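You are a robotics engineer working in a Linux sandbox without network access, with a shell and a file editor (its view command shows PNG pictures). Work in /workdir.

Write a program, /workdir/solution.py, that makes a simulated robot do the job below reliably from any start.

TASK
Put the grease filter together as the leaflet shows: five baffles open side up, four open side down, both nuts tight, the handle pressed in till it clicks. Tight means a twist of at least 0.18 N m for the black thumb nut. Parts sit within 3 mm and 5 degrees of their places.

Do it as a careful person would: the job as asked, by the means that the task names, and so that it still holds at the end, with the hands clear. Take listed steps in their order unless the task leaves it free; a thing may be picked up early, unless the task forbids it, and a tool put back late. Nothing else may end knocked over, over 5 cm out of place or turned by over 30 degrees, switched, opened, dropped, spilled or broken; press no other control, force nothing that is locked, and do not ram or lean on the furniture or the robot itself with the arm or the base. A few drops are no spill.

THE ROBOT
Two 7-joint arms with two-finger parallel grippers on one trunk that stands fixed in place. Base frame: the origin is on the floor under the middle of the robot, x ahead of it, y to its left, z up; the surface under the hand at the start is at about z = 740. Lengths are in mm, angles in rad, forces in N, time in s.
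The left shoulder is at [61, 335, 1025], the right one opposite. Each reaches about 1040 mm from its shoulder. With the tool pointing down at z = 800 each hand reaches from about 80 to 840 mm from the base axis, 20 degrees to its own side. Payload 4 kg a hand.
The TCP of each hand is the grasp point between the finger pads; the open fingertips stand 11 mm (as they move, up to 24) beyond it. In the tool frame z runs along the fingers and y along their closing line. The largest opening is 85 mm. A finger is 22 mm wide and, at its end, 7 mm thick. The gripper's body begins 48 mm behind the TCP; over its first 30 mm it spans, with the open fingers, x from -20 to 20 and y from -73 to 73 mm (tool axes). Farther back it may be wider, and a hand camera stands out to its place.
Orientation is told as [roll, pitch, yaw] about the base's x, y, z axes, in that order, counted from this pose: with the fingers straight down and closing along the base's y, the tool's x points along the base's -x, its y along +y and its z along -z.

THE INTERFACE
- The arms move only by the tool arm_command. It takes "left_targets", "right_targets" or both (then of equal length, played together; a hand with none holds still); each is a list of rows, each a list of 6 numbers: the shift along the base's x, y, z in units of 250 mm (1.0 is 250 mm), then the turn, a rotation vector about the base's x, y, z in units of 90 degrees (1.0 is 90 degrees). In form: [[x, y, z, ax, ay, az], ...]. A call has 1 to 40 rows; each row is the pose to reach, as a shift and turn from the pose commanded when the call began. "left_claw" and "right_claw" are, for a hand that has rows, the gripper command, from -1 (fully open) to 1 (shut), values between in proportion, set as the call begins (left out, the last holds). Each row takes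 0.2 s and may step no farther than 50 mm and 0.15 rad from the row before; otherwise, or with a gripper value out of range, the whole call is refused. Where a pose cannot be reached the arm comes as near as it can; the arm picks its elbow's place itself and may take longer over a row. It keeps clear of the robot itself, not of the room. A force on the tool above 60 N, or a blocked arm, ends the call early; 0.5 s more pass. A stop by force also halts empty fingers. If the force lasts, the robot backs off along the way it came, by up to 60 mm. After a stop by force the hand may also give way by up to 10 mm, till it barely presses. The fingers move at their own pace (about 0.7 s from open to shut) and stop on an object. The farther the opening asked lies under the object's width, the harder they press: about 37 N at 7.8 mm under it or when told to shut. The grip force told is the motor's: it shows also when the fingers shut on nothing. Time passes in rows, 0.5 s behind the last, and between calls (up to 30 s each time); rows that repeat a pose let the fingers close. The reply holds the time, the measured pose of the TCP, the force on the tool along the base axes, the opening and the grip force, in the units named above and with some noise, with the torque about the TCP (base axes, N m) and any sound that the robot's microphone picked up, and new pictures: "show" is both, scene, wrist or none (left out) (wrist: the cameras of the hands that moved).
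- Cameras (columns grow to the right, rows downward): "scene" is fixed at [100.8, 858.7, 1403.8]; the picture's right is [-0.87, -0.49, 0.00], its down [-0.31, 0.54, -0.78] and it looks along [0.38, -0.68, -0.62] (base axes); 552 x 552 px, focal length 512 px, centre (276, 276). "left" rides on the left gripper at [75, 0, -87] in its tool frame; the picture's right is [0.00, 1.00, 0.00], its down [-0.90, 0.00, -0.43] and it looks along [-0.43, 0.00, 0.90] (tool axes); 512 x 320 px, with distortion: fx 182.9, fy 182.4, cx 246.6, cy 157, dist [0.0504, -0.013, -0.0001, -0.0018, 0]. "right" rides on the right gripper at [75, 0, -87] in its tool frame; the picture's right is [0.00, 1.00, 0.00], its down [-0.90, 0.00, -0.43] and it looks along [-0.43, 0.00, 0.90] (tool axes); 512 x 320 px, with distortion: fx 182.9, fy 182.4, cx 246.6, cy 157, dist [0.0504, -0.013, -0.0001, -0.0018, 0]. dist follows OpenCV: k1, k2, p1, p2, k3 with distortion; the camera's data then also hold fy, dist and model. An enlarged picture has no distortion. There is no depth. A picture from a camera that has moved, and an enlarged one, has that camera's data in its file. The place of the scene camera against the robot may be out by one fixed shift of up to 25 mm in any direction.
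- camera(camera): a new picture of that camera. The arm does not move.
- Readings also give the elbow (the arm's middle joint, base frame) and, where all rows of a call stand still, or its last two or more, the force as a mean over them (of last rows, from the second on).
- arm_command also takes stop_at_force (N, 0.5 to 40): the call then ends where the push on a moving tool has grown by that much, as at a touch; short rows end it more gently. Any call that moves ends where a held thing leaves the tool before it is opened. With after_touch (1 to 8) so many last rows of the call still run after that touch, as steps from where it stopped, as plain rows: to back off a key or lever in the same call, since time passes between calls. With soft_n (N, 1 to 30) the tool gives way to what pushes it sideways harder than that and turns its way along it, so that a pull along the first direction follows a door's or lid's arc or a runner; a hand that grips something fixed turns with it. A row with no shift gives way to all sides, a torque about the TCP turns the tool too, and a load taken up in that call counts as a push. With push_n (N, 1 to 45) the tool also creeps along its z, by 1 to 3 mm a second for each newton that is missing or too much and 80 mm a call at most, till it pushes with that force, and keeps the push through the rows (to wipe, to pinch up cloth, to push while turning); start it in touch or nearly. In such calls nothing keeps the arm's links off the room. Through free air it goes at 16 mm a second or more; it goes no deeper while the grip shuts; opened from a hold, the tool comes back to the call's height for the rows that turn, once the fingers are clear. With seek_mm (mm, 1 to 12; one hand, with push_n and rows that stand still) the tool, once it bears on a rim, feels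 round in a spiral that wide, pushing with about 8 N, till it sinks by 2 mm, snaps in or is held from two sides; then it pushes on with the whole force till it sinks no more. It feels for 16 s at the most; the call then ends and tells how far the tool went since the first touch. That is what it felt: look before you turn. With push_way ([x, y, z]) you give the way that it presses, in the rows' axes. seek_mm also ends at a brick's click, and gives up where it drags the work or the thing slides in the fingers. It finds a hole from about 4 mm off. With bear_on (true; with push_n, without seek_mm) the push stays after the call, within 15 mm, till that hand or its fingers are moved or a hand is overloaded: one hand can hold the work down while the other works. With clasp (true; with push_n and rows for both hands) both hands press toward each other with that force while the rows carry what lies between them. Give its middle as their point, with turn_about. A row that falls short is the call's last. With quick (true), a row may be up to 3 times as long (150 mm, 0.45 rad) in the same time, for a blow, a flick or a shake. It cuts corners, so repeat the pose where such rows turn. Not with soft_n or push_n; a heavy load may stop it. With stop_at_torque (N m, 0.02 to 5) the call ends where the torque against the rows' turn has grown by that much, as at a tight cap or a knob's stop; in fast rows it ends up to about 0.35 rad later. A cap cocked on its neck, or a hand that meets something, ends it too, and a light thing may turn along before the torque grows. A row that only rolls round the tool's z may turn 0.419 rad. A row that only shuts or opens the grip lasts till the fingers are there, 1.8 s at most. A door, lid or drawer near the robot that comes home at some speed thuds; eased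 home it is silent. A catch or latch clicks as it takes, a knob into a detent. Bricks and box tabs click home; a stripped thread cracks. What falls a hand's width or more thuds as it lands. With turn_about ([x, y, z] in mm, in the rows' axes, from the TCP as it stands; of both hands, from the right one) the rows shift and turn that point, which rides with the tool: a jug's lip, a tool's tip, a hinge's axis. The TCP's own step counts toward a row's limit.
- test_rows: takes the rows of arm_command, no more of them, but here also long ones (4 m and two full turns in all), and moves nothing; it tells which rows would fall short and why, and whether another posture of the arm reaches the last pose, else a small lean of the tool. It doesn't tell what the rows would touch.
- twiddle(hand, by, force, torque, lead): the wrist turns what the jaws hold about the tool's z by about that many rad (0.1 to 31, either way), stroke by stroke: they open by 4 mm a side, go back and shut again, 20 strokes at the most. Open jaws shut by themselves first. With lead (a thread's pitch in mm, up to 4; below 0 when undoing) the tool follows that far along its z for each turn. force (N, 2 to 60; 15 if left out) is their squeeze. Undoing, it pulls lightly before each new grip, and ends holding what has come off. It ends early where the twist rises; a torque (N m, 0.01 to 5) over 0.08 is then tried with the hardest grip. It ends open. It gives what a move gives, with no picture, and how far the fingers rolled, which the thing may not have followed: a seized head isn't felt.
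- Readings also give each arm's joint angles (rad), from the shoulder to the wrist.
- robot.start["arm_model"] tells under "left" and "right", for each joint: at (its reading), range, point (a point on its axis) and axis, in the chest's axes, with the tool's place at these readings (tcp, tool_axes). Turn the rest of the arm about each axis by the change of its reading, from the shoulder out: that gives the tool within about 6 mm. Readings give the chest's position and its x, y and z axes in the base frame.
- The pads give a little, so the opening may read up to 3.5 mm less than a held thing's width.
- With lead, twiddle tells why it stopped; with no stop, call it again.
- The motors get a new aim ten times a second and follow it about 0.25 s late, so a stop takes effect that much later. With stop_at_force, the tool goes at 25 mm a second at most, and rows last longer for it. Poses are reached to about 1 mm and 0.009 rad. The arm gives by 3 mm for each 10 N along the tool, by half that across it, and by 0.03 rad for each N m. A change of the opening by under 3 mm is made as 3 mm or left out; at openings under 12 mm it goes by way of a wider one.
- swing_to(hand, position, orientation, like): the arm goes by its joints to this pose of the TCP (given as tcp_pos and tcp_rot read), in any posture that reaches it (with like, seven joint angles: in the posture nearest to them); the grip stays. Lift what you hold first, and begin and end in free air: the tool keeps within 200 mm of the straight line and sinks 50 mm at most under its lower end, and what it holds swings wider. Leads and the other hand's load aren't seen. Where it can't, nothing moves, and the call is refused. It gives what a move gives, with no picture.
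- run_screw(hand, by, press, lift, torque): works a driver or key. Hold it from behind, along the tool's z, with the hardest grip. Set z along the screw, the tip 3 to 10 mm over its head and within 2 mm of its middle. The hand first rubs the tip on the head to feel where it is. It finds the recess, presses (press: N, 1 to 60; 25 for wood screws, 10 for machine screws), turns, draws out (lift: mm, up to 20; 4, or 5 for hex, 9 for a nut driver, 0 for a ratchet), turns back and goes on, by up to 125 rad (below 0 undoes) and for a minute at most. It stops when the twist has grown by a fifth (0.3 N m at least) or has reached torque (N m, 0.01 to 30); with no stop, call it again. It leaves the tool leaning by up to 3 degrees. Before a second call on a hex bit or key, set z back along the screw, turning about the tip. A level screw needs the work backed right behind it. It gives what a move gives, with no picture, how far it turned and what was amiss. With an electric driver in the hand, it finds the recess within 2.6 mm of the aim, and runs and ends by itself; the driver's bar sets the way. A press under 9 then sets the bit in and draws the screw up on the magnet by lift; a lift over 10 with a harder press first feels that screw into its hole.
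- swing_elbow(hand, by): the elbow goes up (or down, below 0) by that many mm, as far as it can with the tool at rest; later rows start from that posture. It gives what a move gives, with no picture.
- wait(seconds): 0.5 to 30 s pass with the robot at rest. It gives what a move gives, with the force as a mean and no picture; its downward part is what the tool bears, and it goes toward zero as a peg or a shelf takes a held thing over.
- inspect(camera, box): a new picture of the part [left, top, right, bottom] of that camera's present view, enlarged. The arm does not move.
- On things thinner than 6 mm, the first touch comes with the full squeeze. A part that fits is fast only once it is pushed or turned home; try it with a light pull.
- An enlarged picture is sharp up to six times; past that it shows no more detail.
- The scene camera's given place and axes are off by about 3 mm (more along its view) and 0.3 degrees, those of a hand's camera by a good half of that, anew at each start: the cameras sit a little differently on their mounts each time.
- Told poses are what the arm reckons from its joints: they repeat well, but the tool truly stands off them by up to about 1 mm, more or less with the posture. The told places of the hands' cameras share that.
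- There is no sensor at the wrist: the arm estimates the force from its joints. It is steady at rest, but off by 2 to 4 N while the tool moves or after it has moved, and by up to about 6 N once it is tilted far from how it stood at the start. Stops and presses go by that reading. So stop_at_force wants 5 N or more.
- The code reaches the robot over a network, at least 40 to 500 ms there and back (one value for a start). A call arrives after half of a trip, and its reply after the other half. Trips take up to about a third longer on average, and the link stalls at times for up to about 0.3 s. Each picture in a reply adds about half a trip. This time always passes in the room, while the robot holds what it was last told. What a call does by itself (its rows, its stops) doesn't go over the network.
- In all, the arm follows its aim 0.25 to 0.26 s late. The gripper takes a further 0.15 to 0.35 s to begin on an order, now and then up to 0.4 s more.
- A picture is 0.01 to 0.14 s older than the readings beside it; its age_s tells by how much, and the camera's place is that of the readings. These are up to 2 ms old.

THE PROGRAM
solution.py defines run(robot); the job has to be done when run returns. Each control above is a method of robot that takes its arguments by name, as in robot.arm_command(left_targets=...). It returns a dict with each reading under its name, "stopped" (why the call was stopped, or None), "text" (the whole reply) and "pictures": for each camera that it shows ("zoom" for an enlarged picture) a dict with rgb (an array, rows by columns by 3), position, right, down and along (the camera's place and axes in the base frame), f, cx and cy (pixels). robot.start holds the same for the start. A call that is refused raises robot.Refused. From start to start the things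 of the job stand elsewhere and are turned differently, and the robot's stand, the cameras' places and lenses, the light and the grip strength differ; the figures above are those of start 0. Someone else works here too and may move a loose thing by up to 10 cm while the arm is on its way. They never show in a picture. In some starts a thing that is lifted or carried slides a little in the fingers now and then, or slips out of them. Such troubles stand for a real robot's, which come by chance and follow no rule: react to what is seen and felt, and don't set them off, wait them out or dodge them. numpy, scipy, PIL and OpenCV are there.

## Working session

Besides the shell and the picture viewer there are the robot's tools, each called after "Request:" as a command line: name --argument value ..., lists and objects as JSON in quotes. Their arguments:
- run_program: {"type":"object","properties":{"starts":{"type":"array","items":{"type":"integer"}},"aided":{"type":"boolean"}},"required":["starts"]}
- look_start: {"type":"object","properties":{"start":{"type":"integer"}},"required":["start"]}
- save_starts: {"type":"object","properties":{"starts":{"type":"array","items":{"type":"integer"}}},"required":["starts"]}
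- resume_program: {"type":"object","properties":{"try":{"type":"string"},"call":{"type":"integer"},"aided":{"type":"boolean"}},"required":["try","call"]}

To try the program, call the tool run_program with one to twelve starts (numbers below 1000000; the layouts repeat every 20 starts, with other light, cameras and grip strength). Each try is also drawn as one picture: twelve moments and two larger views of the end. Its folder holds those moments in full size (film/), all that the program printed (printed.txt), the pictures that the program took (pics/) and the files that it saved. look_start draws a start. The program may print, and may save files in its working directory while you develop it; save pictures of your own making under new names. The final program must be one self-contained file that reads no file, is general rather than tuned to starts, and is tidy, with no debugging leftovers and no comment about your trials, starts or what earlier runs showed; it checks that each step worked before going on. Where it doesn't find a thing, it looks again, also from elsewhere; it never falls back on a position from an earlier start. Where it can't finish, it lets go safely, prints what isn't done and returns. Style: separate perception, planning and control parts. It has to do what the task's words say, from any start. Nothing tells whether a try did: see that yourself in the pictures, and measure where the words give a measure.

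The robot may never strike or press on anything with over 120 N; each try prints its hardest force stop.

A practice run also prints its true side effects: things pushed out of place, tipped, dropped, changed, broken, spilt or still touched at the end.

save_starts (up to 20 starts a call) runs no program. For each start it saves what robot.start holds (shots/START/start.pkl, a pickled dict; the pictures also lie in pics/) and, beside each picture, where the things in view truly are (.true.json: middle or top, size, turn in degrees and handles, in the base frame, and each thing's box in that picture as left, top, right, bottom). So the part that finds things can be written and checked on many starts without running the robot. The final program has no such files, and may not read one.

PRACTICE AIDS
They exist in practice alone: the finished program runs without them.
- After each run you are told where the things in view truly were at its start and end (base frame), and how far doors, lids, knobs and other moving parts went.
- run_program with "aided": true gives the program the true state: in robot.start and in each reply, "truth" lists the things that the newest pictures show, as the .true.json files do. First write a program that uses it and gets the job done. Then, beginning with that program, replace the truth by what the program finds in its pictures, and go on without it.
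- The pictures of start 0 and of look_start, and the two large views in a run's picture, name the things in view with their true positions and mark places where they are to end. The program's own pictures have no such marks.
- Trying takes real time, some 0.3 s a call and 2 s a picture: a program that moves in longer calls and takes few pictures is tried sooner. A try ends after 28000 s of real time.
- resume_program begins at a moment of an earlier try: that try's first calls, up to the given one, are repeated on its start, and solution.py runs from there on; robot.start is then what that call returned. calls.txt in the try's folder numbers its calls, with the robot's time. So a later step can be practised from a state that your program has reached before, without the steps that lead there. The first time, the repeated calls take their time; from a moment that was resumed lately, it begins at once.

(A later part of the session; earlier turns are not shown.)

```bash
cd /workdir && cat src/p3_plan.py
```

```text
# ======================================================================================
# Planning
# ======================================================================================

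UPPER_ARM, FOREARM, WRIST_TO_TCP = 420.8, 314.4, 309.5
NEAREST, FARTHEST = 270.0, 716.0        # the wrist's distance from the shoulder
MOST_BEND = 1.92                        # of the wrist
SPIN_MARGIN = 0.3                       # kept from the ends of the last joint


def shoulder(side):
    return np.array([61.0, side * 335.0, 1025.0])


def to_wrist(side, tool):
    return apply(tool, [0, 0, -WRIST_TO_TCP]) - shoulder(side)


def forearm(side, tool):
    """The forearm's direction with the elbow on top."""
    span = to_wrist(side, tool)
    length = np.linalg.norm(span)
    way = span / length
    cosine = np.clip((FOREARM ** 2 + length ** 2 - UPPER_ARM ** 2) / (2 * FOREARM * length), -1, 1)
    return cosine * way - np.sqrt(1 - cosine ** 2) * unit(np.array([0, 0, 1.0]) - way[2] * way)


def spin(side, tool):
    """The turn of the last joint, from 0 to 2 pi."""
    x, y = np.cross(forearm(side, tool), tool[:3, 2]) @ tool[:3, :2]
    return side * np.arctan2(-x, y) % (2 * np.pi)


def within_reach(side, tool):
    return (NEAREST < np.linalg.norm(to_wrist(side, tool)) < FARTHEST
            and forearm(side, tool) @ tool[:3, 2] > np.cos(MOST_BEND)
            and abs(spin(side, tool) - np.pi) < np.pi - SPIN_MARGIN)


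def wound_yaw(side, tool):
    """The tool's yaw, counted so that going from one to another keeps off the last joint's ends."""
    span = to_wrist(side, tool)
    near = np.arctan2(span[1], span[0]) + side * spin(side, tool)
    return near + wrap(np.arctan2(-tool[0, 1], tool[1, 1]) - near)


def glide(side, start, end):
    """Poses on the straight line from start to end, turning the way the wrist allows."""
    first, last = wound_yaw(side, start), wound_yaw(side, end)
    unturned = [pose.copy() for pose in (start, end)]
    for pose, yaw in zip(unturned, (first, last)):
        pose[:3, :3] = turn(z=-yaw)[:3, :3] @ pose[:3, :3]
    distance, lean = gap(*unturned)
    count = int(max(1, np.ceil(distance / 44), np.ceil(np.hypot(last - first, lean) / 0.135)))
    poses = [blend(*unturned, (k + 1) / count) for k in range(count)]
    for k, pose in enumerate(poses):
        pose[:3, :3] = turn(z=first + (last - first) * (k + 1) / count)[:3, :3] @ pose[:3, :3]
    return poses


def placed_at(pose, x=None, y=None, z=None):
    """The pose with some of its coordinates replaced."""
    pose = pose.copy()
    pose[:3, 3] = [old if new is None else new for old, new in zip(pose[:3, 3], (x, y, z))]
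    return pose


def righting(side, pose):
    """Poses from that one on; a level tool backs off, and comes to point down on its own side."""
    if pose[2, 2] < -0.6:
        return [pose]
    backed, yaw = pose @ shift(z=-80), np.arctan2(pose[1, 2], pose[0, 2])
    stops = [pose, backed, tool_pose(*backed[:3, 3], yaw, -np.arccos(-pose[2, 2])), tool_pose(400, side * 400, 1000, yaw)]
    return [pose] + [each for a, b in zip(stops, stops[1:]) for each in between(a, b, 44, 0.135)]


def route(side, start, end, height, middle):
    """Poses from start to end, no lower than that; the tool turns only in the open before `middle`."""
    def way_out(pose):
        lifted = placed_at(pose, z=max(height, pose[2, 3]))
        pulled = placed_at(lifted, x=min(pose[0, 3], middle[0]))
        return [pose, lifted, pulled, placed_at(pulled, y=np.clip(pose[1, 3], middle[1] - 280, middle[1] + 280))]

    before, after = righting(side, start), righting(side, end)[::-1]
    start, end = before[-1], after[0]
    distance, angle = gap(start, end)
    if distance < 130 and angle < 0.4 and abs(wound_yaw(side, start) - wound_yaw(side, end)) < 0.4:
        stops = way_out(start)[:2] + way_out(end)[1::-1]
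    else:
        stops = way_out(start) + way_out(end)[::-1]
    legs = [glide(side, a, b) for a, b in zip(stops, stops[1:]) if max(gap(a, b)) > 1e-6]
    return before[1:] + [pose for leg in legs for pose in leg] + after[1:]


@dataclass(eq=False)
class Grasp:
    """The tool's pose in a part's axes, and the openings before, during and after the hold."""
    tool: np.ndarray
    approach: float
    width: float
    release: float
    cost: float = 0.0


def grasp_at(x, y, tip_height, yaw, tilt, approach, width, release, cost=0.0):
    tool = tool_pose(x, y, tip_height + 11 * abs(np.sin(tilt)), yaw, tilt) @ shift(z=-tip_reach(width))
    return Grasp(tool, approach, width, release, cost)


def long_grasps(holds, offsets, tilts):
    """Grasps of a long part either way round, off its middle toward the camera and leaning."""
    return [grasp_at(-offset * np.cos(yaw), y, tip, yaw, tilt, *openings, cost + 0.15 * offset + 20 * tilt)
            for (y, tip, openings, cost), yaw, offset, tilt in product(holds, (0, np.pi), offsets, tilts)]


def handle_grasps(sole):
    return long_grasps([(0, sole + 19.5, (30, 14, 30), 0)], (0,), (0, 0.25))


GRASPS = {
    BAFFLE_UP: long_grasps([(0, 3.5, (46, 36, 43), 0), (16.8, 4, (14, 2.4, 12), 1), (-16.8, 4, (14, 2.4, 12), 1)],
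                           (0, 25, 45), (0, 0.25, 0.5)),
    BAFFLE_DOWN: long_grasps([(0, 6, (46, 36, 43), 0), (0, 9, (42, 36, 43), 4)], (0, 25, 45), (0, 0.25, 0.5)),
    BAFFLE_SIDE: long_grasps([(0, 20, (30, 18, 30), 0)], (45,), (0,)),
    BAR: long_grasps([(0, 2.5, (34, 22, 32), 0)], (0, 20), (0, 0.25, 0.5, 0.65)),
    BAR_SIDE: long_grasps([(0, 8, (24, 12, 24), 0)], (45,), (0,)),
    NUT: [grasp_at(0, 0, 3, yaw, 0, 40, 27.5, 38) for yaw in np.arange(16) * np.pi / 8],
    NUT_OVER: [grasp_at(0, 0, 2.5, yaw, 0, 40, 27.5, 38) for yaw in np.arange(8) * np.pi / 4],
    HANDLE: handle_grasps(0),
    HANDLE_IN_BLOCK: handle_grasps(BLOCK_HEIGHT),
    HANDLE_ON_PEGS: handle_grasps(PEG_LENGTH),
    HANDLE_OVER: long_grasps([(0, 14, (28, 14, 28), 0)], (PEG_X,), (0,)),
    HANDLE_SIDE: [grasp_at(x, 5.5, 2.5, yaw, 0, 28, 16, 28, cost)
                  for x in (PEG_X, -PEG_X) for yaw, cost in ((-np.pi / 2, 0), (np.pi / 2, 15))],
}
LOOK_HEIGHT = 75.0                      # the tool above a grasp while it looks at the part
TRAVEL_Z = TABLE_Z + 135
CARRY_HEIGHT = 78.0                     # a carried part's underside above the table
STROKE = 1.8                            # the turn of a nut in one stroke


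@dataclass(eq=False)
class Step:
    """A step of the leaflet: the part and its open seats in the frame's axes.

    The part is lined up `hover` over its seat, and goes down without force to `free` over it.
    """
    name: str
    part: Shape
    seats: list
    hover: float
    free: float = 0.0

    def laid(self, thing):
        """The pose of the step's part in the axes of that thing."""
        return thing.shape.laid @ inverse(self.part.laid)

    def fits_as_it_lies(self, thing):
        return self.laid(thing)[2, 2] > 0.5


def baffle_seats(ribs, height):
    return [shift(rib * RIB_PITCH, 0, height) @ turn(z=np.pi / 2) for rib in ribs]


def leaflet():
    upper, bar_top = 12.3, 42.4
    return [Step("outer baffles, open side up", BAFFLE_UP, baffle_seats((-4, 4), LEDGE_TOP), 42),
            Step("inner baffles, open side up", BAFFLE_UP, baffle_seats((-2, 2, 0), LEDGE_TOP), 42),
            Step("baffles, open side down", BAFFLE_DOWN, baffle_seats((-3, -1, 1, 3), upper), 33),
            Step("clamp bar", BAR, [shift(z=bar_top - BAR_HEIGHT)], 31),
            Step("thumb nuts", NUT, [shift(s * STUD_X, 0, bar_top) for s in (1, -1)], 19, 6.3),
            Step("handle", HANDLE, [shift(z=bar_top)], 15, 8.5)]


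def way_in(step, seat, side):
    """The part's poses from over its seat to where it can go straight down.

    A baffle dips one end in, brings it up to the wall, and then lets the other end follow.
    """
    if step.part not in (BAFFLE_UP, BAFFLE_DOWN):
        return [raised(seat, step.hover - 3)]
    way = 1 if (shoulder(side) - seat[:3, 3]) @ seat[:3, 0] > 0 else -1
    end, rim = shift(way * BAFFLE_END), TABLE_Z + WALL_TOP - seat[2, 3]
    return [seat @ shift(way * along, 0, rim + height) @ end @ turn(y=way * dip) @ inverse(end)
            for along, height, dip in ((-2.2, 4, 0.07), (-2.2, -5, 0.07), (0.7, -5, 0.07), (0.7, -5, 0), (0.1, -8, 0))]


@dataclass
class Bench:
    """What is known of the table."""
    frame: Thing = None
    middle: np.ndarray = None                       # where the frame first stood; there is room before it
    seated: list = field(default_factory=list)      # the shapes in the frame, with their seats
    loose: list = field(default_factory=list)
    obstacles: list = field(default_factory=list)
    refuted: list = field(default_factory=list)     # sightings that a closer look did not bear out
    vacated: list = field(default_factory=list)     # poses on the table that parts were taken from
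    released: list = field(default_factory=list)    # the parts as they stood when they left the hands
    tried: list = field(default_factory=list)       # the sides and grasps tried for the present seat

    @property
    def parts(self):
        return [Thing(shape, self.frame.pose @ seat) for shape, seat in self.seated]

    def refutes(self, thing):
        return any(old.shape.kind is thing.shape.kind and gap(old.pose, thing.pose)[0] < 6 for old in self.refuted)

    def knows(self, thing):
        """Whether a part of that kind is known to be at that place, or under it."""
        return any(other.shape.kind is thing.shape.kind and np.hypot(*(other.at - thing.at)[:2]) < 9
                   for other in self.parts + self.loose)

    def around(self, thing):
        """Everything else that fingers at this thing might meet."""
        return [other for other in (self.frame, *self.parts, *self.loose, *self.obstacles)
                if other is not thing and np.linalg.norm((other.at - thing.at)[:2]) < 420]


def clearance(tool, opening, things):
    points = apply(tool, gripper_points(opening))
    return min((thing.distance(points) for thing in things), default=np.inf)


def station_cost(side, tool, lift, opening, things):
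    """What speaks against working at this pose and above it; infinite where it can't be done."""
    if not (within_reach(side, tool) and within_reach(side, raised(tool, lift))):
        return np.inf
    room = min(clearance(tool, opening, things), 4 * (apply(tool, gripper_points(opening))[:, 2].min() - TABLE_Z))
    if room < 1.0:
        return np.inf
    return 3 * max(0, 7 - room) + 0.15 * max(0, np.linalg.norm(to_wrist(side, raised(tool, lift))) - 680)


def passable(side, poses, opening, bench):
    return all(within_reach(side, pose) and clearance(pose, opening, bench.obstacles) > 1 for pose in poses)


def side_glance(bench, side, tool):
    """A pose beside the tool's, from which the camera sees a part's flank; None if there is no room."""
    poses = [tool @ shift(y=y) for y in (50, -50)]
    poses = [pose for pose in poses if passable(side, [pose], 60, bench)]
    return min(poses, key=lambda pose: np.linalg.norm(pose[:2, 3] - bench.middle), default=None)


def pick_options(bench, thing, sides=(1, -1)):
    """The (cost, side, grasp) of each way to take a thing."""
    around = bench.around(thing)
    options = [(grasp.cost + 5 * bench.tried.count((side, grasp))
                + station_cost(side, thing.pose @ grasp.tool, LOOK_HEIGHT, grasp.approach, around), side, grasp)
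               for side in sides for grasp in GRASPS[thing.shape]]
    return [option for option in options if option[0] < np.inf]


def stroke_start(side, place):
    """The tool's yaw from which a stroke at that place keeps the camera on the robot's side."""
    span = place - shoulder(side)
    return np.arctan2(span[1], span[0]) + (0.45 + STROKE if side > 0 else -0.45)


def place_options(bench, step, seat, side, hold, release):
    """The (cost, turned seat) of each way round that a part, held like this, can go to its seat."""
    if step.part is NUT:
        tool = bench.frame.pose @ seat @ hold
        turns = [stroke_start(side, tool[:3, 3]) - np.arctan2(-tool[0, 1], tool[1, 1])]
    else:
        turns = [0, np.pi]
    lift = carry_lift(step, seat)
    seats = [seat @ turn(z=angle) for angle in turns]
    options = [(station_cost(side, bench.frame.pose @ turned @ hold, lift, release, [bench.frame]), turned)
               for turned in seats]
    return [option for option in options if option[0] < np.inf]


def carry_lift(step, seat):
    """How high over its seat a part arrives."""
    return CARRY_HEIGHT - step.part.bounds[0, 2] - seat[2, 3]


@dataclass
class Plan:
    """Which hand takes which thing how, and which hand sets it on which seat, turned which way.

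    `hold` is the first tool's pose in the axes of the step's part. With a `meeting`, that tool holds
    the part out in that pose, and the other hand takes it over with the `second` grasp.
    """
    cost: float
    thing: Thing
    side: int
    grasp: Grasp
    hold: np.ndarray
    seat: np.ndarray
    turned: np.ndarray = None
    meeting: np.ndarray = None
    second: Grasp = None
    in_seat: bool = False

    def station(self, bench):
        """Where the first tool looks at the thing from."""
        tool = bench.frame.pose @ self.turned @ self.hold if self.in_seat else self.thing.pose @ self.grasp.tool
        return raised(tool, LOOK_HEIGHT)


def direct_plan(bench, step, seat, picks):
    """The best way for one hand to bring one of the things to the seat."""
    plans, places = [], {}
    for plan in picks:
        side, grasp = plan.side, plan.grasp
        if (side, grasp) not in places:
            places[side, grasp] = place_options(bench, step, seat, side, plan.hold, grasp.release)
        for more, turned in places[side, grasp]:
            start, end = plan.thing.pose @ grasp.tool, bench.frame.pose @ turned @ plan.hold
            more += 1.5 * abs(wound_yaw(side, start) - wound_yaw(side, end)) + 0.005 * gap(start, end)[0]
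            plans.append((replace(plan, cost=plan.cost + more, turned=turned), start, end))
    for plan, start, end in sorted(plans, key=lambda entry: entry[0].cost)[:25]:
        end = raised(end, carry_lift(step, seat))
        if passable(plan.side, route(plan.side, start, end, end[2, 3], bench.middle), plan.grasp.approach, bench):
            return plan
    return None


def meetings(bench, side):
    """The (cost, pose) of the ways in which a tool may hold a part out level toward the other hand."""
    x = min(430, bench.middle[0] - 30)
    return [(10 * abs(swing) + 2 * abs(roll),
             tool_pose(x, 0, TABLE_Z + 205, swing - side * np.pi / 2, -np.pi / 2) @ turn(z=roll) @ shift(z=-20))
            for swing in (0, 0.5, -0.5) for roll in (0, np.pi / 2, -np.pi / 2, 0.99 * np.pi, -0.99 * np.pi)]


def hand_room(plan, second):
    """How far apart the hands stay while the second one takes the part from the first."""
    return min(cdist(apply(plan.hold, gripper_points(first)), apply(second.tool, gripper_points(other))).min()
               for first, other in ((plan.grasp.width, second.approach), (plan.grasp.release, second.width)))


def handover_plan(bench, step, seat, picks):
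    """The best way for one hand to hold one of the things out, and for the other to seat it."""
    plans = []
    places = {(side, second): place_options(bench, step, seat, -side, second.tool, second.release)
              for side in (1, -1) for second in GRASPS[step.part]}
    for plan in sorted(picks, key=lambda plan: plan.cost)[:40]:
        for second in GRASPS[step.part]:
            room = hand_room(plan, second) if places[plan.side, second] else 0
            if room < 3:
                continue
            place_cost, turned = min(places[plan.side, second], key=lambda option: option[0])
            for cost, meeting in meetings(bench, plan.side):
                facing = (meeting @ inverse(plan.hold) @ second.tool)[:3, 2]
                if facing[2] < -0.8 or (facing[2] < 0.1 and facing[1] * plan.side > 0.8):
                    cost += plan.cost + second.cost + place_cost + 0.5 * max(0, 10 - room)
                    plans.append(replace(plan, cost=cost, turned=turned, meeting=meeting, second=second))
    for plan in sorted(plans, key=lambda plan: plan.cost)[:200]:
        side, taking = plan.side, plan.meeting @ inverse(plan.hold) @ plan.second.tool
        giving = route(side, plan.thing.pose @ plan.grasp.tool, plan.meeting, TRAVEL_Z, bench.middle)
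        if (apply(taking, gripper_points(60))[:, 2].min() > TABLE_Z + 80
                and passable(-side, righting(-side, taking) + righting(-side, taking @ shift(z=-55)), 60, bench)
                and passable(side, giving, plan.grasp.width, bench)):
            return plan
    return None


def seat_plan(bench, step, thing, sides):
    """The best way to grip a thing that lies in an open seat already; None if it does not."""
    plans = []
    for seat in step.seats:
        offset = inverse(bench.frame.pose @ seat) @ thing.pose @ step.laid(thing)
        aslant = abs(wrap(heading(offset), np.pi)) if step.part.period else 0
        if (np.hypot(*offset[:2, 3]) < 3.5 and abs(offset[2, 3] - step.free / 2) < step.free / 2 + 4.5
                and offset[2, 2] > (0.98 if step.free else 0.996) and aslant < 0.06):
            plans += [Plan(cost + grasp.cost, thing, side, grasp, grasp.tool, seat, turned, in_seat=True)
                      for side in sides for grasp in GRASPS[step.part]
                      for cost, turned in place_options(bench, step, seat, side, grasp.tool, grasp.release)]
    return min(plans, key=lambda plan: plan.cost, default=None)


def next_plan(bench, step, things, seats, sides):
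    """The plan for the most awkward of the seats that can be served, so that it has first choice."""
    begun = seat_plan(bench, step, things[0], sides)
    if begun:
        return begun
    options = [(thing, option) for thing in things for option in pick_options(bench, thing, sides)]
    planner = direct_plan if step.fits_as_it_lies(things[0]) else handover_plan
    plans = [planner(bench, step, seat, [Plan(cost, thing, side, grasp, inverse(step.laid(thing)) @ grasp.tool, seat)
                                         for thing, (cost, side, grasp) in options]) for seat in seats]
    return max(filter(None, plans), key=lambda plan: plan.cost, default=None)


def next_things(bench, step, wanted):
    """The things to choose from: first any that lies on others, last those that have to be turned over."""
    things = [thing for thing in bench.loose if thing.shape.kind is step.part.kind]
    aloft = [thing for thing in things if not thing.on_table]
    ready = [thing for thing in things if step.fits_as_it_lies(thing)]
    return aloft or ready or (things if len(things) == wanted else [])


def spare_place(bench, side, part, grasp):
    """The part as that hand could lay it down where another was taken from."""
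    def cost(thing):
        around = bench.around(thing)
        return (station_cost(side, thing.pose @ grasp.tool, LOOK_HEIGHT, grasp.release, around)
                + 100 * sum(thing.overlaps(other, 5) for other in around) + 0.01 * abs(thing.at[1] - side * 300))

    return min((Thing(part, raised(place @ turn(z=yaw), -part.bounds[0, 2]))
                for place in bench.vacated for yaw in np.arange(4) * np.pi / 2), key=cost)


def search_stops(bench, place):
    """The side and the tool's poses from which its camera looks down round a place."""
    options = {side: [tool_pose(min(place[0] + x, bench.middle[0] + 60), place[1] + side * (50 + y), 930, side * np.pi / 2)
                      for x, y in ((-70, 70), (-70, -70), (50, -70), (50, 70))] for side in (1, -1)}
    options = {side: [pose for pose in poses if passable(side, [pose], 85, bench)] for side, poses in options.items()}
    return max(options.items(), key=lambda option: (len(option[1]), option[0] * place[1]))


WALL_GRASPS = [grasp_at(s * STUD_X, t * 45, 23, yaw, 0, 26, 13.3, 26)
               for s in (1, -1) for t in (1, -1) for yaw in (np.pi / 2, -np.pi / 2)]


def slide_plan(bench, step, things):
    """The (side, grasp, shift) of the shortest free slide of the frame that brings a seat into reach."""
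    sides = {side for thing in things for _, side, _ in pick_options(bench, thing)}
    others = bench.loose + bench.obstacles
    shifts = sorted(product(range(0, -200, -10), range(-200, 201, 10)), key=lambda way: np.hypot(*way))
    for way in shifts[1:]:
        slid = shift(*way) @ bench.frame.pose
        if not any(np.linalg.norm(((slid @ seat)[:3, 3] - shoulder(side))[:2]) < 688
                   for seat in step.seats for side in sides):
            continue
        swept = [Thing(FRAME, blend(bench.frame.pose, slid, share)) for share in np.linspace(0.3, 1, 6)]
        if any(frame.overlaps(other, 14) for frame in swept for other in others):
            continue
        around = bench.loose + bench.obstacles + bench.parts
        options = [(sum(station_cost(side, pose @ grasp.tool, LOOK_HEIGHT, grasp.approach, around)
                        for pose in (bench.frame.pose, slid)) + 0.02 * np.linalg.norm(to_wrist(side, slid @ grasp.tool)),
                    side, grasp) for side in (1, -1) for grasp in WALL_GRASPS]
        cost, side, grasp = min(options, key=lambda option: option[0])
        if cost < np.inf:
            return side, grasp, shift(*way)
    return None
```

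```bash
cd /workdir && cat src/p4_control.py src/p5_job.py
```

```text
# ======================================================================================
# Control
# ======================================================================================

class Arm:
    """One arm with its gripper and its camera. It keeps track of the pose last commanded."""

    def __init__(self, robot, name):
        self.robot, self.name = robot, name
        self.side = 1 if name == "left" else -1
        self.lens = robot.start["pictures"][name]
        self.read(robot.start)
        self.aim = self.pose
        self.told_mount = self.mount = inverse(self.pose) @ camera_pose(self.lens)

    def read(self, reply):
        roll, pitch, yaw = reply[self.name + "_tcp_rot"]
        self.pose = shift(*reply[self.name + "_tcp_pos"]) @ turn(z=yaw) @ turn(y=pitch) @ turn(x=roll) @ TOOL_DOWN
        self.opening = reply[self.name + "_grip_width"]
        self.reply = reply

    def call(self, control, **arguments):
        """Runs a control that leaves the arm commanded to where it then stands."""
        try:
            self.read(getattr(self.robot, control)(hand=self.name, **arguments))
        except self.robot.Refused as refusal:
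            raise Trouble(f"{control} was refused: {refusal}") from None
        self.aim = self.pose
        return self.reply

    def command(self, goals, opening=None, rest=0, **options):
        """Goes through the poses in straight lines and rests there. Tells why it stopped, if it did."""
        poses = [self.aim]
        for goal in goals:
            poses += between(poses[-1], goal, 46, 0.145)
        poses = poses[1:] + poses[-1:] * rest
        if opening is not None:
            options[self.name + "_claw"] = float(np.clip(1 - 2 * opening / 85, -1, 1))
        for first in range(0, len(poses), 40):
            part = poses[first:first + 40]
            rows = [[*map(float, (pose[:3, 3] - self.aim[:3, 3]) / 250),
                     *map(float, rotvec(pose @ inverse(self.aim)) / (np.pi / 2))] for pose in part]
            try:
                self.read(self.robot.arm_command(**{self.name + "_targets": rows}, **options))
            except self.robot.Refused as refusal:
                raise Trouble(f"a move was refused: {refusal}") from None
            short = any("out of reach" in key for key in self.reply)
            if short or self.reply["stopped"] or "push_n" in options:
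                self.aim = self.pose
                return self.reply["stopped"] or ("it fell short" if short else None)
            self.aim = blend(part[-1], self.pose, 0.3)
        return None

    def move(self, *goals, **options):
        """A move through free air."""
        stopped = self.command(goals, **options)
        if stopped:
            raise Trouble(f"the {self.name} arm stopped: {stopped}")

    def settle(self, goal):
        """A short, guarded, exact move: what the arm is still off by sideways is made up for."""
        self.move(goal, rest=1, stop_at_force=25)
        for _ in range(3):
            reached = placed_at(self.pose, z=goal[2, 3])
            distance, angle = gap(reached, goal)
            log("settle", inverse(goal) @ self.pose)
            if distance > 2.5 or (distance < 0.4 and angle < 0.006):
                return
            self.aim = blend(goal, reached, 0.7)
            self.move(goal, rest=1)

    def probe(self, goal, force):
        """Goes slowly toward the goal till it gets there or touches something."""
        stopped = self.command([goal], stop_at_force=force)
        if stopped and "as much as was asked" not in stopped:
            raise Trouble(f"the {self.name} arm stopped: {stopped}")

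    def height_over(self, pose):
        return self.pose[2, 3] - pose[2, 3]

    def grip(self, opening):
        self.move(opening=opening, rest=4)

    def holds(self, grasp):
        return self.opening > 1.2 and abs(self.opening - grasp.width) < 3

    def look(self, box):
        picture = self.robot.inspect(camera=self.name, box=[int(edge) for edge in box])["pictures"]["zoom"]
        return View(picture, self.pose, self.mount, self.opening)

    def look_at(self, points):
        """An enlarged view that holds those points, as far as the camera sees them."""
        local = apply(inverse(self.pose @ self.mount), points)
        pixels = self.lens["f"] * local[:, :2] / np.maximum(local[:, 2:], 1.0) + (self.lens["cx"], self.lens["cy"])
        low, high = (np.clip(edge, 0, (512, 270)) for edge in (pixels.min(0) - 12, pixels.max(0) + 12))
        half = np.array([256, 160]) * np.clip(((high - low) / (512, 320)).max(), 0.4, 1)
        middle = np.clip((low + high) / 2, half, (512, 320) - half)
        return self.look(np.rint([*middle - half, *middle + half]))

# ======================================================================================
# The job
# ======================================================================================

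SURVEY_BOX, FINGERS_BOX, SEAT_BOX = [108, 0, 404, 185], [136, 150, 356, 287], [36, 0, 456, 262]
SURVEY_STOPS = [(400, 640), (400, 460), (400, 260), (400, 60), (580, 60), (580, 260), (580, 460), (580, 640)]
NUT_TORQUE, HANDLE_PUSH = 0.3, 32
TRIES = 7                               # for one seat


def log(*a): pass


class Job:
    def __init__(self, robot):
        self.arms = {1: Arm(robot, "left"), -1: Arm(robot, "right")}
        self.steps = leaflet()
        self.bench = Bench()
        self.surveyed = False
        self.held = {}                  # for a side: the grasp, and the thing where it may be put back

    # ---- moving about

    def unfold(self, arm):
        """Lifts the arm and brings it into the posture that the planning reckons with."""
        arm.command([placed_at(arm.aim, z=max(1100, arm.aim[2, 3]))], opening=85)
        arm.call("swing_to", position=[400, arm.side * 420, 1100], orientation=[0, 0, arm.side * np.pi / 2],
                 like=[-arm.side * 0.25, 0.1, 0, 1.6, 0, 1.5, 1.8])

    def travel(self, arm, goal, height=TRAVEL_Z, **options):
        middle = (500, 0) if self.bench.middle is None else self.bench.middle
        arm.move(*route(arm.side, arm.aim, goal, height, middle), rest=1, **options)

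    def park(self, arm):
        rest = tool_pose(400, arm.side * 540, 1060, arm.side * np.pi / 2)
        if gap(arm.aim, rest)[0] < 20:
            return
        try:
            self.travel(arm, rest)
        except Trouble:
            self.unfold(arm)
            self.travel(arm, rest)

    def hand(self, side):
        """That arm, with the other one out of its way."""
        self.park(self.arms[-side])
        return self.arms[side]

    # ---- looking

    def sweep(self, arm):
        """Views of that arm's half of the table. The first sweep also finds how the camera is mounted."""
        self.park(arm)
        views, fingers = [], []
        for x, y in SURVEY_STOPS:
            stop = tool_pose(x, arm.side * y, 1060, arm.side * np.pi / 2)
            arm.move(*glide(arm.side, arm.aim, stop), opening=85, rest=1)
            views.append(arm.look(SURVEY_BOX))
            if arm.mount is arm.told_mount and x > 500:
                fingers.append(arm.look(FINGERS_BOX))
        if fingers:
            arm.mount = true_mount(fingers)
        for view in views:
            view.mount = arm.mount
        self.park(arm)
        return views

    def wanted(self, kind):
        return sum(len(step.seats) for step in self.steps if step.part.kind is kind)

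    def survey(self, step):
        """Looks over the whole table."""
        bench = self.bench
        table = TableMap([view for side in (-1, 1) for view in self.sweep(self.hand(side))], (120, -720), (940, 860))
        bench.frame = find_frame(table, bench.frame, bench.parts)
        if bench.middle is None:
            bench.middle = bench.frame.at[:2].copy()
        bench.loose = find_loose(table, bench, {kind: self.wanted(kind) for kind in ATTITUDES} | {BLOCK: 1})
        bench.obstacles = find_obstacles(table, bench.loose)
        self.search(step, table)
        log("survey", table, bench.frame, *bench.loose, *bench.obstacles)

    def search(self, step, table):
        """Looks for a missing part: toppled on the table, and from close by where one left the hand."""
        bench, kind = self.bench, step.part.kind
        present = [thing for thing in bench.loose if thing.shape.kind is kind]
        doubtful = min(present, key=merit) if len(present) == self.wanted(kind) else None
        if doubtful and doubtful.support > 0.58:
            return
        fits = find_toppled(table, bench, kind)
        for lost in [thing for thing in bench.released if thing.shape.kind is kind and not bench.knows(thing)][-2:]:
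            side, stops = search_stops(bench, lost.at)
            arm, views = self.hand(side), []
            for stop in stops:
                self.travel(arm, stop, opening=85)
                views.append(arm.look(SURVEY_BOX))
            fits += find_fallen(views or table.views, bench, step, lost.pose)
            log("searched", lost, *views)
        fits = [thing for thing in fits if credible(thing) and not bench.refutes(thing) and not bench.knows(thing)]
        log("strays", *sorted(fits, key=merit)[:-4:-1])
        stray = max(fits, key=merit, default=None)
        if stray and (not doubtful or merit(stray) > merit(doubtful) + 0.06):
            bench.loose = [thing for thing in bench.loose if thing is not doubtful] + [stray]

    def examine(self, arm, thing, station):
        """Goes to a station over a loose thing, and measures it and its neighbours from close by."""
        bench, views = self.bench, []
        for pose in (side_glance(bench, arm.side, station), station):
            if pose is not None:
                self.travel(arm, pose, opening=60)
                views.append(arm.look_at(thing.corners))
        seen = fit_lying(thing, views, 7 if thing.on_table else 4, bench.around(thing))
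        log("examine", *views, seen, inverse(thing.pose) @ seen.pose)
        if not credible(seen):
            bench.refuted.append(thing)
            raise Trouble(f"no {thing.shape.name} is where one was seen")
        thing.shape, thing.pose = seen.shape, seen.pose
        for neighbour in bench.loose:
            if neighbour is not thing and neighbour.overlaps(thing, 35):
                seen = fit(neighbour, views, slack_of(neighbour.shape, 4), bench.around(neighbour))
                if seen.support > 0.5:
                    neighbour.pose = seen.pose

    def sight_frame(self, view, reach, blockers=()):
        """Measures the frame anew in that view."""
        bench = self.bench
        frame = fit(bench.frame, [view], [reach, reach, 1, 0, 0, reach / 150], [*blockers, *bench.parts])
        log("frame", view, frame, (frame.at - bench.frame.at)[:2])
        if frame.support < 0.35:
            raise Trouble("the frame is not where it was")
        frame.pose[2, 3] = TABLE_Z
        bench.frame = frame

    # ---- taking and letting go

    def close_on(self, arm, thing, grasp):
        """Comes along the fingers, with them open, and grips the thing."""
        tool = thing.pose @ grasp.tool
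        arm.move(tool @ shift(z=-42), opening=grasp.approach, rest=2)
        arm.settle(tool @ shift(z=-30))
        arm.probe(tool, 8)
        if (inverse(tool) @ arm.pose)[2, 3] < -2.5:
            raise Trouble(f"the fingers met something on their way to the {thing.shape.name}")
        arm.grip(0)
        self.held[arm.side] = grasp, thing
        log("grip", arm)
        if not arm.holds(grasp):
            raise Trouble(f"the grip is not as wide as the {thing.shape.name}")

    def release(self, arm):
        if arm.side in self.held:
            grasp, thing = self.held.pop(arm.side)
            if not self.held:
                self.bench.released.append(Thing(thing.shape, arm.pose @ inverse(grasp.tool)))
            arm.grip(grasp.release)

    def let_go(self):
        """Puts back what the hands hold and lifts them clear."""
        for side, arm in self.arms.items():
            if side in self.held:
                grasp, thing = self.held[side]
                origin = thing.pose @ grasp.tool
                if arm.holds(grasp) and gap(arm.aim, origin)[0] > 12:
                    with suppress(Trouble):
                        self.travel(arm, raised(origin, 60))
                        arm.probe(origin, 6)
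                self.release(arm)
            if arm.pose[2, 3] < TRAVEL_Z:
                arm.command([placed_at(arm.aim, z=TRAVEL_Z)])

    def take(self, step, plan):
        """Picks the thing up, and makes sure that it sits in the fingers."""
        arm, thing = self.arms[plan.side], plan.thing
        self.close_on(arm, thing, plan.grasp)
        self.bench.loose.remove(thing)
        if thing.on_table:
            self.bench.vacated.append(thing.pose)
        arm.move(raised(arm.aim, CARRY_HEIGHT), rest=1)
        view = arm.look(SEAT_BOX)
        log("lifted", view, fit_in_hand(Thing(thing.shape, view.tool @ inverse(plan.grasp.tool)), view))
        if held_amiss(Thing(thing.shape, view.tool @ inverse(plan.grasp.tool)), view):
            raise Trouble(f"the {thing.shape.name} does not sit in the fingers as it should")

    def hand_over(self, step, plan):
        """Turns the part and passes it to the other hand."""
        giver, taker = self.arms[plan.side], self.arms[-plan.side]
        self.travel(giver, plan.meeting)
        part = fit_in_hand(Thing(step.part, giver.pose @ inverse(plan.hold)), giver.look(SEAT_BOX))
        log("held out", part, plan.hold @ inverse(giver.pose) @ part.pose)
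        station = part.pose @ plan.second.tool @ shift(z=-55)
        self.travel(taker, station, opening=60)
        try:
            view = taker.look_at(part.corners)
            seen = fit(part, [view], slack_of(step.part, 4, False), [Thing(gripper_shape(giver.opening), giver.pose)])
            log("handover", view, seen, inverse(part.pose) @ seen.pose)
            place = seen.at if seen.support > 0.5 else part.at
            self.close_on(taker, Thing(step.part, placed_at(part.pose, *place)), plan.second)
        except Trouble:
            self.release(taker)
            taker.move(station)
            self.park(taker)
            raise
        self.held[taker.side] = plan.second, spare_place(self.bench, taker.side, step.part, plan.second)
        self.release(giver)
        self.park(giver)

    # ---- fitting

    def align(self, arm, step, hold, reach):
        """Sees the frame and the held part in one view. Gives the tool's pose in the part's axes."""
        view = arm.look(SEAT_BOX)
        part = Thing(step.part, view.tool @ inverse(hold))
        seen = fit_in_hand(part, view, [thing for thing in self.bench.parts if thing.shape is NUT])
        log("hold", view, seen, inverse(part.pose) @ seen.pose)
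        if seen.support < 0.35:
            raise Trouble(f"the {step.part.name} does not sit in the fingers as it should")
        self.sight_frame(view, reach, [seen])
        return inverse(seen.pose) @ view.tool

    def lower(self, arm, step, seat, hold):
        """Carries the part over its seat and lowers it as far as it goes freely. Gives the seated tool pose."""
        bench = self.bench
        arrival = raised(bench.frame.pose @ seat @ hold, carry_lift(step, seat))
        self.travel(arm, arrival, arrival[2, 3])
        for _ in range(2):
            hold = self.align(arm, step, hold, 7)
            arm.move(raised(bench.frame.pose @ seat @ hold, step.hover), rest=1, stop_at_force=25)
            hold = self.align(arm, step, hold, 2)
            for pose in way_in(step, bench.frame.pose @ seat, arm.side):
                arm.settle(pose @ hold)
            goal = bench.frame.pose @ seat @ hold
            arm.probe(raised(goal, step.free - 1), 6)
            log("lowered", arm, inverse(goal) @ arm.pose)
            if step.free and arm.height_over(goal) > step.free + 2.5:
                arm.command([], rest=2, push_n=9, seek_mm=3, push_way=[0, 0, -1])
                log("sought", arm, inverse(goal) @ arm.pose)
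            if arm.height_over(goal) < step.free + 4:
                return goal
            arm.move(raised(goal, carry_lift(step, seat)), rest=1)
        raise Trouble(f"the {step.part.name} does not go into its seat")

    def tighten(self, arm, goal):
        """Turns the nut down in short strokes until the twist has risen."""
        turned = 0.0
        while turned < 60:
            reply = arm.call("twiddle", by=STROKE, lead=1.0, torque=NUT_TORQUE)
            turned += max(reply["fingers rolled"], 0.3)
            if reply["stopped"]:
                break
            arm.move(placed_at(goal, *arm.pose[:2, 3]))
        log("tightened", arm, turned, inverse(goal) @ arm.pose, arm.pose[:2, 3] - goal[:2, 3])
        if "torque asked for" not in (reply["stopped"] or ""):
            raise Trouble("the nut does not come tight")

    def press(self, arm, goal):
        """Presses the handle in until it clicks."""
        for options in ({}, {"seek_mm": 2}):
            arm.command([], rest=8, push_n=HANDLE_PUSH, push_way=[0, 0, -1], **options)
            log("pressed", arm, inverse(goal) @ arm.pose)
            if "heard" in arm.reply or arm.height_over(goal) < 1.5:
                return
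        raise Trouble("the handle does not click in")

    def confirm(self, arm, step, seat, goal):
        """Lifts the hand and makes sure, if need be from a second place, that the part sits in its seat."""
        bench, station = self.bench, raised(goal, 85)
        for pose in (station, side_glance(bench, arm.side, station)):
            if pose is not None:
                arm.move(pose)
                arm.grip(60)
                view = arm.look(SEAT_BOX)
                self.sight_frame(view, 5, [Thing(step.part, bench.frame.pose @ seat)])
                part = Thing(step.part, bench.frame.pose @ seat)
                seen = fit(part, [view], slack_of(step.part, 1.8), [bench.frame, *bench.parts])
                log("confirm", view, seen, inverse(part.pose) @ seen.pose)
                if seen.support > 0.45:
                    return
        raise Trouble(f"the {step.part.name} is not seen in its seat")

    def slide_frame(self, step, things):
        """Draws the frame by its wall to where a seat comes within reach."""
        plan = slide_plan(self.bench, step, things)
        if not plan:
            raise Trouble(f"the seats of the {step.name} are out of reach")
        side, grasp, way = plan
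        log("slide", side, way[:2, 3])
        arm = self.hand(side)
        self.travel(arm, raised(self.bench.frame.pose @ grasp.tool, LOOK_HEIGHT), opening=46)
        self.sight_frame(arm.look(SEAT_BOX), 5)
        self.close_on(arm, self.bench.frame, grasp)
        try:
            arm.probe(way @ arm.aim, 25)
        finally:
            self.release(arm)
        self.bench.frame.pose = shift(*(arm.pose - self.bench.frame.pose @ grasp.tool)[:2, 3]) @ self.bench.frame.pose
        arm.move(raised(arm.aim, 110))
        self.sight_frame(arm.look(SEAT_BOX), 9)

    def fasten(self, arm, step, goal):
        """Drives home the part that the hand holds in its seat, and leaves it there in any case."""
        try:
            if step.part is NUT:
                self.tighten(arm, goal)
            elif step.part is HANDLE:
                self.press(arm, goal)
        finally:
            self.release(arm)

    def bring(self, step, plan):
        """Brings a thing to its seat and fastens it, with a new grip if it has slid toward the fingertips.

        Gives the arm that did so and its seated pose.
        """
        self.take(step, plan)
        arm, hold = self.arms[plan.side], plan.hold
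        if plan.second:
            self.hand_over(step, plan)
            arm, hold = self.arms[-plan.side], plan.second.tool
        goal = self.lower(arm, step, plan.turned, hold)
        seat = self.bench.frame.pose @ plan.turned
        if step.free and goal[2, 3] > (seat @ hold)[2, 3] + 4:
            self.release(arm)
            self.close_on(arm, Thing(step.part, raised(seat, step.free)), replace(plan.second or plan.grasp, tool=hold))
            goal = seat @ hold
        self.fasten(arm, step, goal)
        return arm, goal

    def resume(self, step, plan):
        """Goes on with a thing that lies in its seat already. Gives the arm and its seated pose."""
        arm, seat = self.arms[plan.side], self.bench.frame.pose @ plan.turned
        self.bench.loose.remove(plan.thing)
        if step.free:
            height = np.clip((plan.thing.pose @ step.laid(plan.thing))[2, 3] - seat[2, 3], 0, step.free)
            self.close_on(arm, Thing(step.part, raised(seat, height)), plan.grasp)
            self.fasten(arm, step, seat @ plan.hold)
        return arm, seat @ plan.hold

    def fit_one(self, step):
        """Fills one seat of the step, or else makes ready for that."""
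        bench = self.bench
        things = next_things(bench, step, self.wanted(step.part.kind))
        if not things:
            raise Trouble(f"no part for the {step.name} is to be seen")
        plan = next_plan(bench, step, things, step.seats, (1, -1))
        if not plan:
            return self.slide_frame(step, things)
        log("plan", plan)
        thing, shape = plan.thing, plan.thing.shape
        self.examine(self.hand(plan.side), thing, plan.station(bench))
        closer = next_plan(bench, step, [thing], [plan.seat], [plan.side])
        bench.tried.append((plan.side, (closer or plan).grasp))
        if not closer or (thing.shape is not shape and thing.on_table):
            return None
        if max(np.divide(gap(self.arms[plan.side].aim, closer.station(bench)), (10, 0.1))) > 1:
            self.travel(self.arms[plan.side], closer.station(bench))
        arm, goal = (self.resume if closer.in_seat else self.bring)(step, closer)
        self.confirm(arm, step, closer.turned, goal)
        step.seats = [seat for seat in step.seats if seat is not closer.seat]
        bench.seated.append((step.part, closer.seat))
        bench.tried, bench.refuted = [], []

    def fill_seat(self, step):
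        """Fills a seat of the step, looking the table over anew after each setback."""
        count = len(step.seats)
        for _ in range(TRIES):
            try:
                if not self.surveyed:
                    self.survey(step)
                    self.surveyed = True
                self.fit_one(step)
            except Trouble as trouble:
                print(f"Setback with the {step.name}: {trouble}")
                self.surveyed = False
                self.let_go()
            if len(step.seats) < count:
                return
        raise Trouble(f"the {step.name} could not be fitted")

    def assemble(self):
        for side in (-1, 1):
            self.unfold(self.arms[side])
        for step in self.steps:
            while step.seats:
                self.fill_seat(step)

    def finish(self):
        self.let_go()
        for arm in self.arms.values():
            self.park(arm)


def run(robot):
    job = Job(robot)
    for part in (job.assemble, job.finish):
        try:
            part()
        except Trouble as trouble:
            print(f"Given up: {trouble}")
    missing = [step.name for step in job.steps if step.seats]
    print("Not done: " + "; ".join(missing) if missing else "The filter is assembled.")
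```

```bash
cd /workdir && cat /tmp/t16.py; cat dev/off.py dev/rec.py dev/ed.py dev/mk.sh; cat dev/x_drop.py
```

```text
exec(open('/workdir/dev/off.py').read())
vs,b,step,start=rf('029_start45',-1); ims=[]
things=[b.frame,*b.parts]; L=Landing(vs,start[:2,3],things)
p=L.rest(HANDLE_ON_PEGS,np.array([[515,-170,np.radians(-165)]]))[0]; print(d6(p),L.scores(HANDLE_ON_PEGS,p[None]))
f=fit(Thing(HANDLE_ON_PEGS,p),vs,slack_of(HANDLE,4,False),things); print(desc(f))
for sh in ATTITUDES[HANDLE]:
    c=L.candidates(sh,start,3); print(sh.name,[(t.at.round(),L.scores(sh,t.pose[None]).round(2)) for t in c])
for v in vs:
    q=v.project(f.at); ims.append(draw(v,[f],things,k=2,gain=190/np.percentile(v.grey,90)).crop((2*q[0]-150,2*q[1]-150,2*q[0]+150,2*q[1]+150)))
vs,b,step,start=rf('029_start47',-1)
t=max(find_fallen(vs,b,step,start),key=merit); print(desc(t)); b.loose.append(t)
for g in GRASPS[BAR][:4]: print([round(clearance(t.pose@g.tool,g.approach,[o]),1) for o in (b.frame,*b.parts)])
mont(ims,4)
import sys,pickle,glob,json,time,numpy as np
np.set_printoptions(precision=2,suppress=True,linewidth=160)
for f in sorted(glob.glob('/workdir/src/p*.py')): exec(compile(open(f).read(),f,'exec'))
from PIL import Image, ImageDraw
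MOUNT=shift(75,0,-87); _a=np.radians(25.5)
MOUNT[:3,:3]=np.column_stack([[0,1,0],[-np.cos(_a),0,-np.sin(_a)],[-np.sin(_a),0,np.cos(_a)]])
def mkview(p,opening=85,mount=None): return View(p,camera_pose(p)@inverse(MOUNT),MOUNT if mount is None else mount,opening)
def survey_views(s):
    f=glob.glob(f'/workdir/runs/00[89]_start{s}/survey.pkl')[0]
    return [mkview(p) for h,r,p in pickle.load(open(f,'rb'))]
def truth(s):
    seen={}
    for f in glob.glob(f'/workdir/shots/{s}/pics/*.true.json'):
        for t in json.load(open(f))['things']: seen[(t['name'],tuple(t['centre']))]=t
    return list(seen.values())
def draw(view,things,blockers=(),k=1,gain=1.0):
    im=cv2.resize(np.clip(view.rgb*gain,0,255).astype(np.uint8),None,fx=k,fy=k,interpolation=cv2.INTER_CUBIC)
    for j,t in enumerate(things):
        tr=Trace(view,t,[b for b in blockers if b is not t],np.zeros(6))
        if tr.count:
            for u in tr.pixels*k: im[int(u[1]),int(u[0])]=[(255,0,0),(0,255,0),(0,128,255)][j%3]
    return Image.fromarray(im)
def mont(ims,cols,out='/workdir/v/a.png'):
    w=max(i.size[0] for i in ims); h=max(i.size[1] for i in ims)
    M=Image.new('RGB',(w*cols,h*((len(ims)+cols-1)//cols)))
    for i,im in enumerate(ims): M.paste(im,((i%cols)*w,(i//cols)*h))
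    M.save(out)
def mosaic(m,h=14):
    tot=0;W=1e-6
    for v,px,w in m.laid_flat(h): tot=tot+sample(v.rgb,px)*w[...,None]**3; W=W+w**3
    return (tot/W[...,None]).astype(np.uint8)
def desc(t): return '%s (%.1f %.1f %.1f) %.1f s=%.2f'%(t.shape.name,*t.at,np.degrees(heading(t.pose)),t.support)

def rec_views(s,kind,name=None):
    f=sorted(glob.glob(f'/workdir/runs/01[01]_start{s}/survey.pkl'))[-1]
    return [View(p,t,m,o) for n,k,p,t,m,o in pickle.load(open(f,'rb')) if k==kind and name in (None,n)]
def cal_views(s):
    out={}
    for n in ('right','left'):
        m=true_mount(rec_views(s,'fingers',n)); out[n]=rec_views(s,'survey',n)
        for v in out[n]: v.told=v.mount; v.mount=m
    return out
FR={0:(489,-54,177),1:(550,-22,91),2:(572,55,2),3:(518,69,170),4:(663,115,177),5:(579,-92,175),6:(505,82,92),7:(559,29,90),8:(546,78,96),9:(485,22,88),10:(664,54,90),11:(528,-79,80),12:(502,-26,88),13:(540,121,165),14:(650,34,178),15:(425,111,89),16:(609,-58,87),17:(572,80,92),18:(449,56,1.5),19:(548,88,85)}
def frame0(s): x,y,a=FR[s%20]; return Thing(FRAME,flat_pose(x,y,np.radians(a)))
SHAPES={v.name:v for v in list(globals().values()) if isinstance(v,Shape)}
def rv(run,n):
    d=pickle.load(open(f'/workdir/runs/{run}/v{n:03d}.pkl','rb')); v=View(d['picture'],d['tool'],d['mount'],d['opening']); v.opening=d['opening']; v.name=d['name']
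    try: v.things=[Thing(SHAPES[a],b,c) for a,b,c in pickle.load(open(f'/workdir/runs/{run}/v{n:03d}.things','rb'))]
    except FileNotFoundError: v.things=[]
    return v
def d6(T): return np.r_[T[:3,3],np.degrees(rotvec(T))]
def rs(run,n):
    ns,ms,T=pickle.load(open(f'/workdir/runs/{run}/survey{n:03d}.pkl','rb')); vs=[rv(run,k) for k in ns]
    for v,m in zip(vs,ms): v.mount=m
    return vs,T
def rf(run,k):
    d=pickle.load(open(sorted(glob.glob(f'/workdir/runs/{run}/fallen*.pkl'))[k],'rb')); vs=[rv(run,n) for n in d['ns']]
    b=Bench(frame=Thing(FRAME,d['frame']),seated=[(SHAPES[n],p) for n,p in d['seated']],loose=[Thing(SHAPES[n],p) for n,p in d['loose']]); b.middle=b.frame.at[:2].copy()
    step=[s for s in leaflet() if s.name==d['step']][0]; step.seats=d['seats']
    return vs,b,step,d['start']
def log(*a): pass

# ---- dev recording
import pickle, time
np.set_printoptions(precision=1,suppress=True,linewidth=200)
_look=Arm.look; _N=[0]; _OUT=open('log.txt','w'); _T0=time.time(); _CL=[0]; _NC=[0]
def _rlook(self,box):
    v=_look(self,box); _N[0]+=1; v.n=_N[0]
    pickle.dump(dict(picture=v.picture,tool=v.tool,mount=v.mount,opening=self.opening,name=self.name),open('v%03d.pkl'%v.n,'wb'))
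    return v
Arm.look=_rlook
_read=Arm.read
def _rread(self,r):
    _read(self,r); _CL[0]=r['clock']
    if r.get('heard'): _OUT.write('   HEARD %s t=%.0f\n'%(r['heard'],r['clock']))
Arm.read=_rread
def d6(T): return np.r_[T[:3,3],np.degrees(rotvec(T))]
def _fmt(x):
    if isinstance(x,Thing): return '<%s %s %.1f s=%.2f>'%(x.shape.name.replace('baffle, open side ',''),x.at,np.degrees(heading(x.pose)),x.support)+('' if x.pose[2,2]>0.999 else '(up %s)'%(100*x.pose[2,:2]).round())
    if isinstance(x,View): return '#%d'%x.n
    if isinstance(x,TableMap): return '#%d-%d'%(x.views[0].n,x.views[-1].n)
    if isinstance(x,Arm): return '%s %s w=%.1f F=%s %s'%(x.name[0],x.pose[:3,3],x.opening,x.reply[x.name+'_wrist_force'],(x.reply['stopped'] or '')[-50:] if 'was asked' not in (x.reply['stopped'] or '') else 'touch')
    if isinstance(x,Plan): return 'side %d cost %.1f %s grasp %s tilt %.0f w %.0f seat %s'%(x.side,x.cost,_fmt(x.thing),apply(x.grasp.tool,[0,0,23]),np.degrees(np.arccos(-x.grasp.tool[2,2])),x.grasp.width,x.seat[:3,3])+(' handover' if x.second else '')+(' in seat' if x.in_seat else '')
    if isinstance(x,np.ndarray) and x.shape==(4,4): return str(d6(x))
    if isinstance(x,float): return '%.2f'%x
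    return str(x)
def log(*a):
    if a[0]=='settle': _OUT.write('       ~%s\n'%_fmt(a[1])); return
    _OUT.write('%4.0f '%_CL[0]+('\n     ' if a[0]=='survey' else ' ').join(_fmt(x) for x in a if x is not None)+'\n'); _OUT.flush()
    for v in a:
        if isinstance(v,View) and len(getattr(v,'noted',[]))<6:
            v.noted=getattr(v,'noted',[])+[(t.shape.name,t.pose.copy(),t.support) for t in a if isinstance(t,Thing)][:1]
            pickle.dump(v.noted,open('v%03d.things'%v.n,'wb'))
        if isinstance(v,TableMap):
            pickle.dump(([w.n for w in v.views],[w.mount for w in v.views],[(t.shape.name,t.pose.copy(),t.support,t.shape.boxes) for t in a if isinstance(t,Thing)]),open('survey%03d.pkl'%v.views[0].n,'wb'))
_print=print
def print(*a):
    _OUT.write('%4.0f !! '%_CL[0]+' '.join(map(str,a))+'\n'); _OUT.flush(); _print(('%.0f '%_CL[0]+' '.join(map(str,a)))[:170])
_run=run
def run(robot):
    _run(robot); _print('real %.0f s, cpu %.0f s, %d pictures'%(time.time()-_T0,time.process_time(),_N[0]))
_ff=find_fallen
def find_fallen(views,bench,step,start):
    pickle.dump(dict(ns=[v.n for v in views],mount=views[0].mount,part=step.part.name,step=step.name,seats=step.seats,start=start,frame=bench.frame.pose,seated=[(s.name,p) for s,p in bench.seated],loose=[(t.shape.name,t.pose) for t in bench.loose]),open('fallen%03d.pkl'%views[0].n,'wb'))
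    return _ff(views,bench,step,start)
def sub(f,a,b,n=1):
    f='/workdir/src/'+f; s=open(f).read(); assert s.count(a)>=1,(f,a); open(f,'w').write(s.replace(a,b) if n==0 else s.replace(a,b,n))
def span(f,a,b,new):
    f='/workdir/src/'+f; s=open(f).read(); i=s.index(a); j=s.index(b,i+1) if b else len(s); open(f,'w').write(s[:i]+new+s[j:])
P0,P1,P2,P3,P4,P5='p0_head.py p1_models.py p2_percep.py p3_plan.py p4_control.py p5_job.py'.split()
#!/bin/bash
# usage: mk.sh [extra dev files]
cd /workdir; cat src/p*.py "$@" > solution.py; python3 -m py_compile solution.py

# ---- dev: injected drops
import random
_lower=Job.lower; _done=set(); _R=random.Random()
def _dlower(self,arm,step,seat,hold):
    key=(step.name,len(step.seats))
    if not _done: _R.seed(int(arm.robot.start['left_tcp_pos'][0]*1000+arm.robot.start['right_tcp_pos'][1]*77+self.bench.frame.at[0]//20))
    first=key not in _done; _done.add(key)
    if first and _R.random()<(0.3 if step.part.kind is BAFFLE_UP else 0.7):
        b=self.bench
        arrival=raised(b.frame.pose@seat@hold,carry_lift(step,seat))
        path=route(arm.side,arm.aim,arrival,arrival[2,3],b.middle)
        if _R.random()<0.2: path+=[raised(b.frame.pose@seat@hold,step.hover)]*3; k=len(path)-2
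        else: k=max(1,len(path)-_R.randint(2,7))
        arm.move(*path[:k])
        arm.command(path[k:k+2]+path[k:k+2][-1:]*2,opening=self.held[arm.side][0].width+14)
        self.release(arm); self.let_go(); self.park(arm); p=b.released[-1].at
        T=[t for t in arm.robot.camera(camera='scene').get('truth',[]) if t['name']!='filter frame' and np.hypot(*(np.array(t['centre'][:2])-p[:2]))<200 and t['name'][-3:]==(step.part.kind.name.split(',')[0])[-3:]]
        log('DROP',step.part.name,p,*['%s yaw %d tilt %d'%(np.round(t['centre']).astype(int).tolist(),t['yaw'],t['tilt']) for t in T if not any(np.linalg.norm(np.array(t['centre'][:2])-o.at[:2])<4 and o.shape.kind is step.part.kind for o in b.parts+b.loose)])
        raise Trouble('injected drop')
    return _lower(self,arm,step,seat,hold)
Job.lower=_dlower
_p2=print
def print(*a):
    if 'injected' in a[0]: return
    _p2(*a)
```

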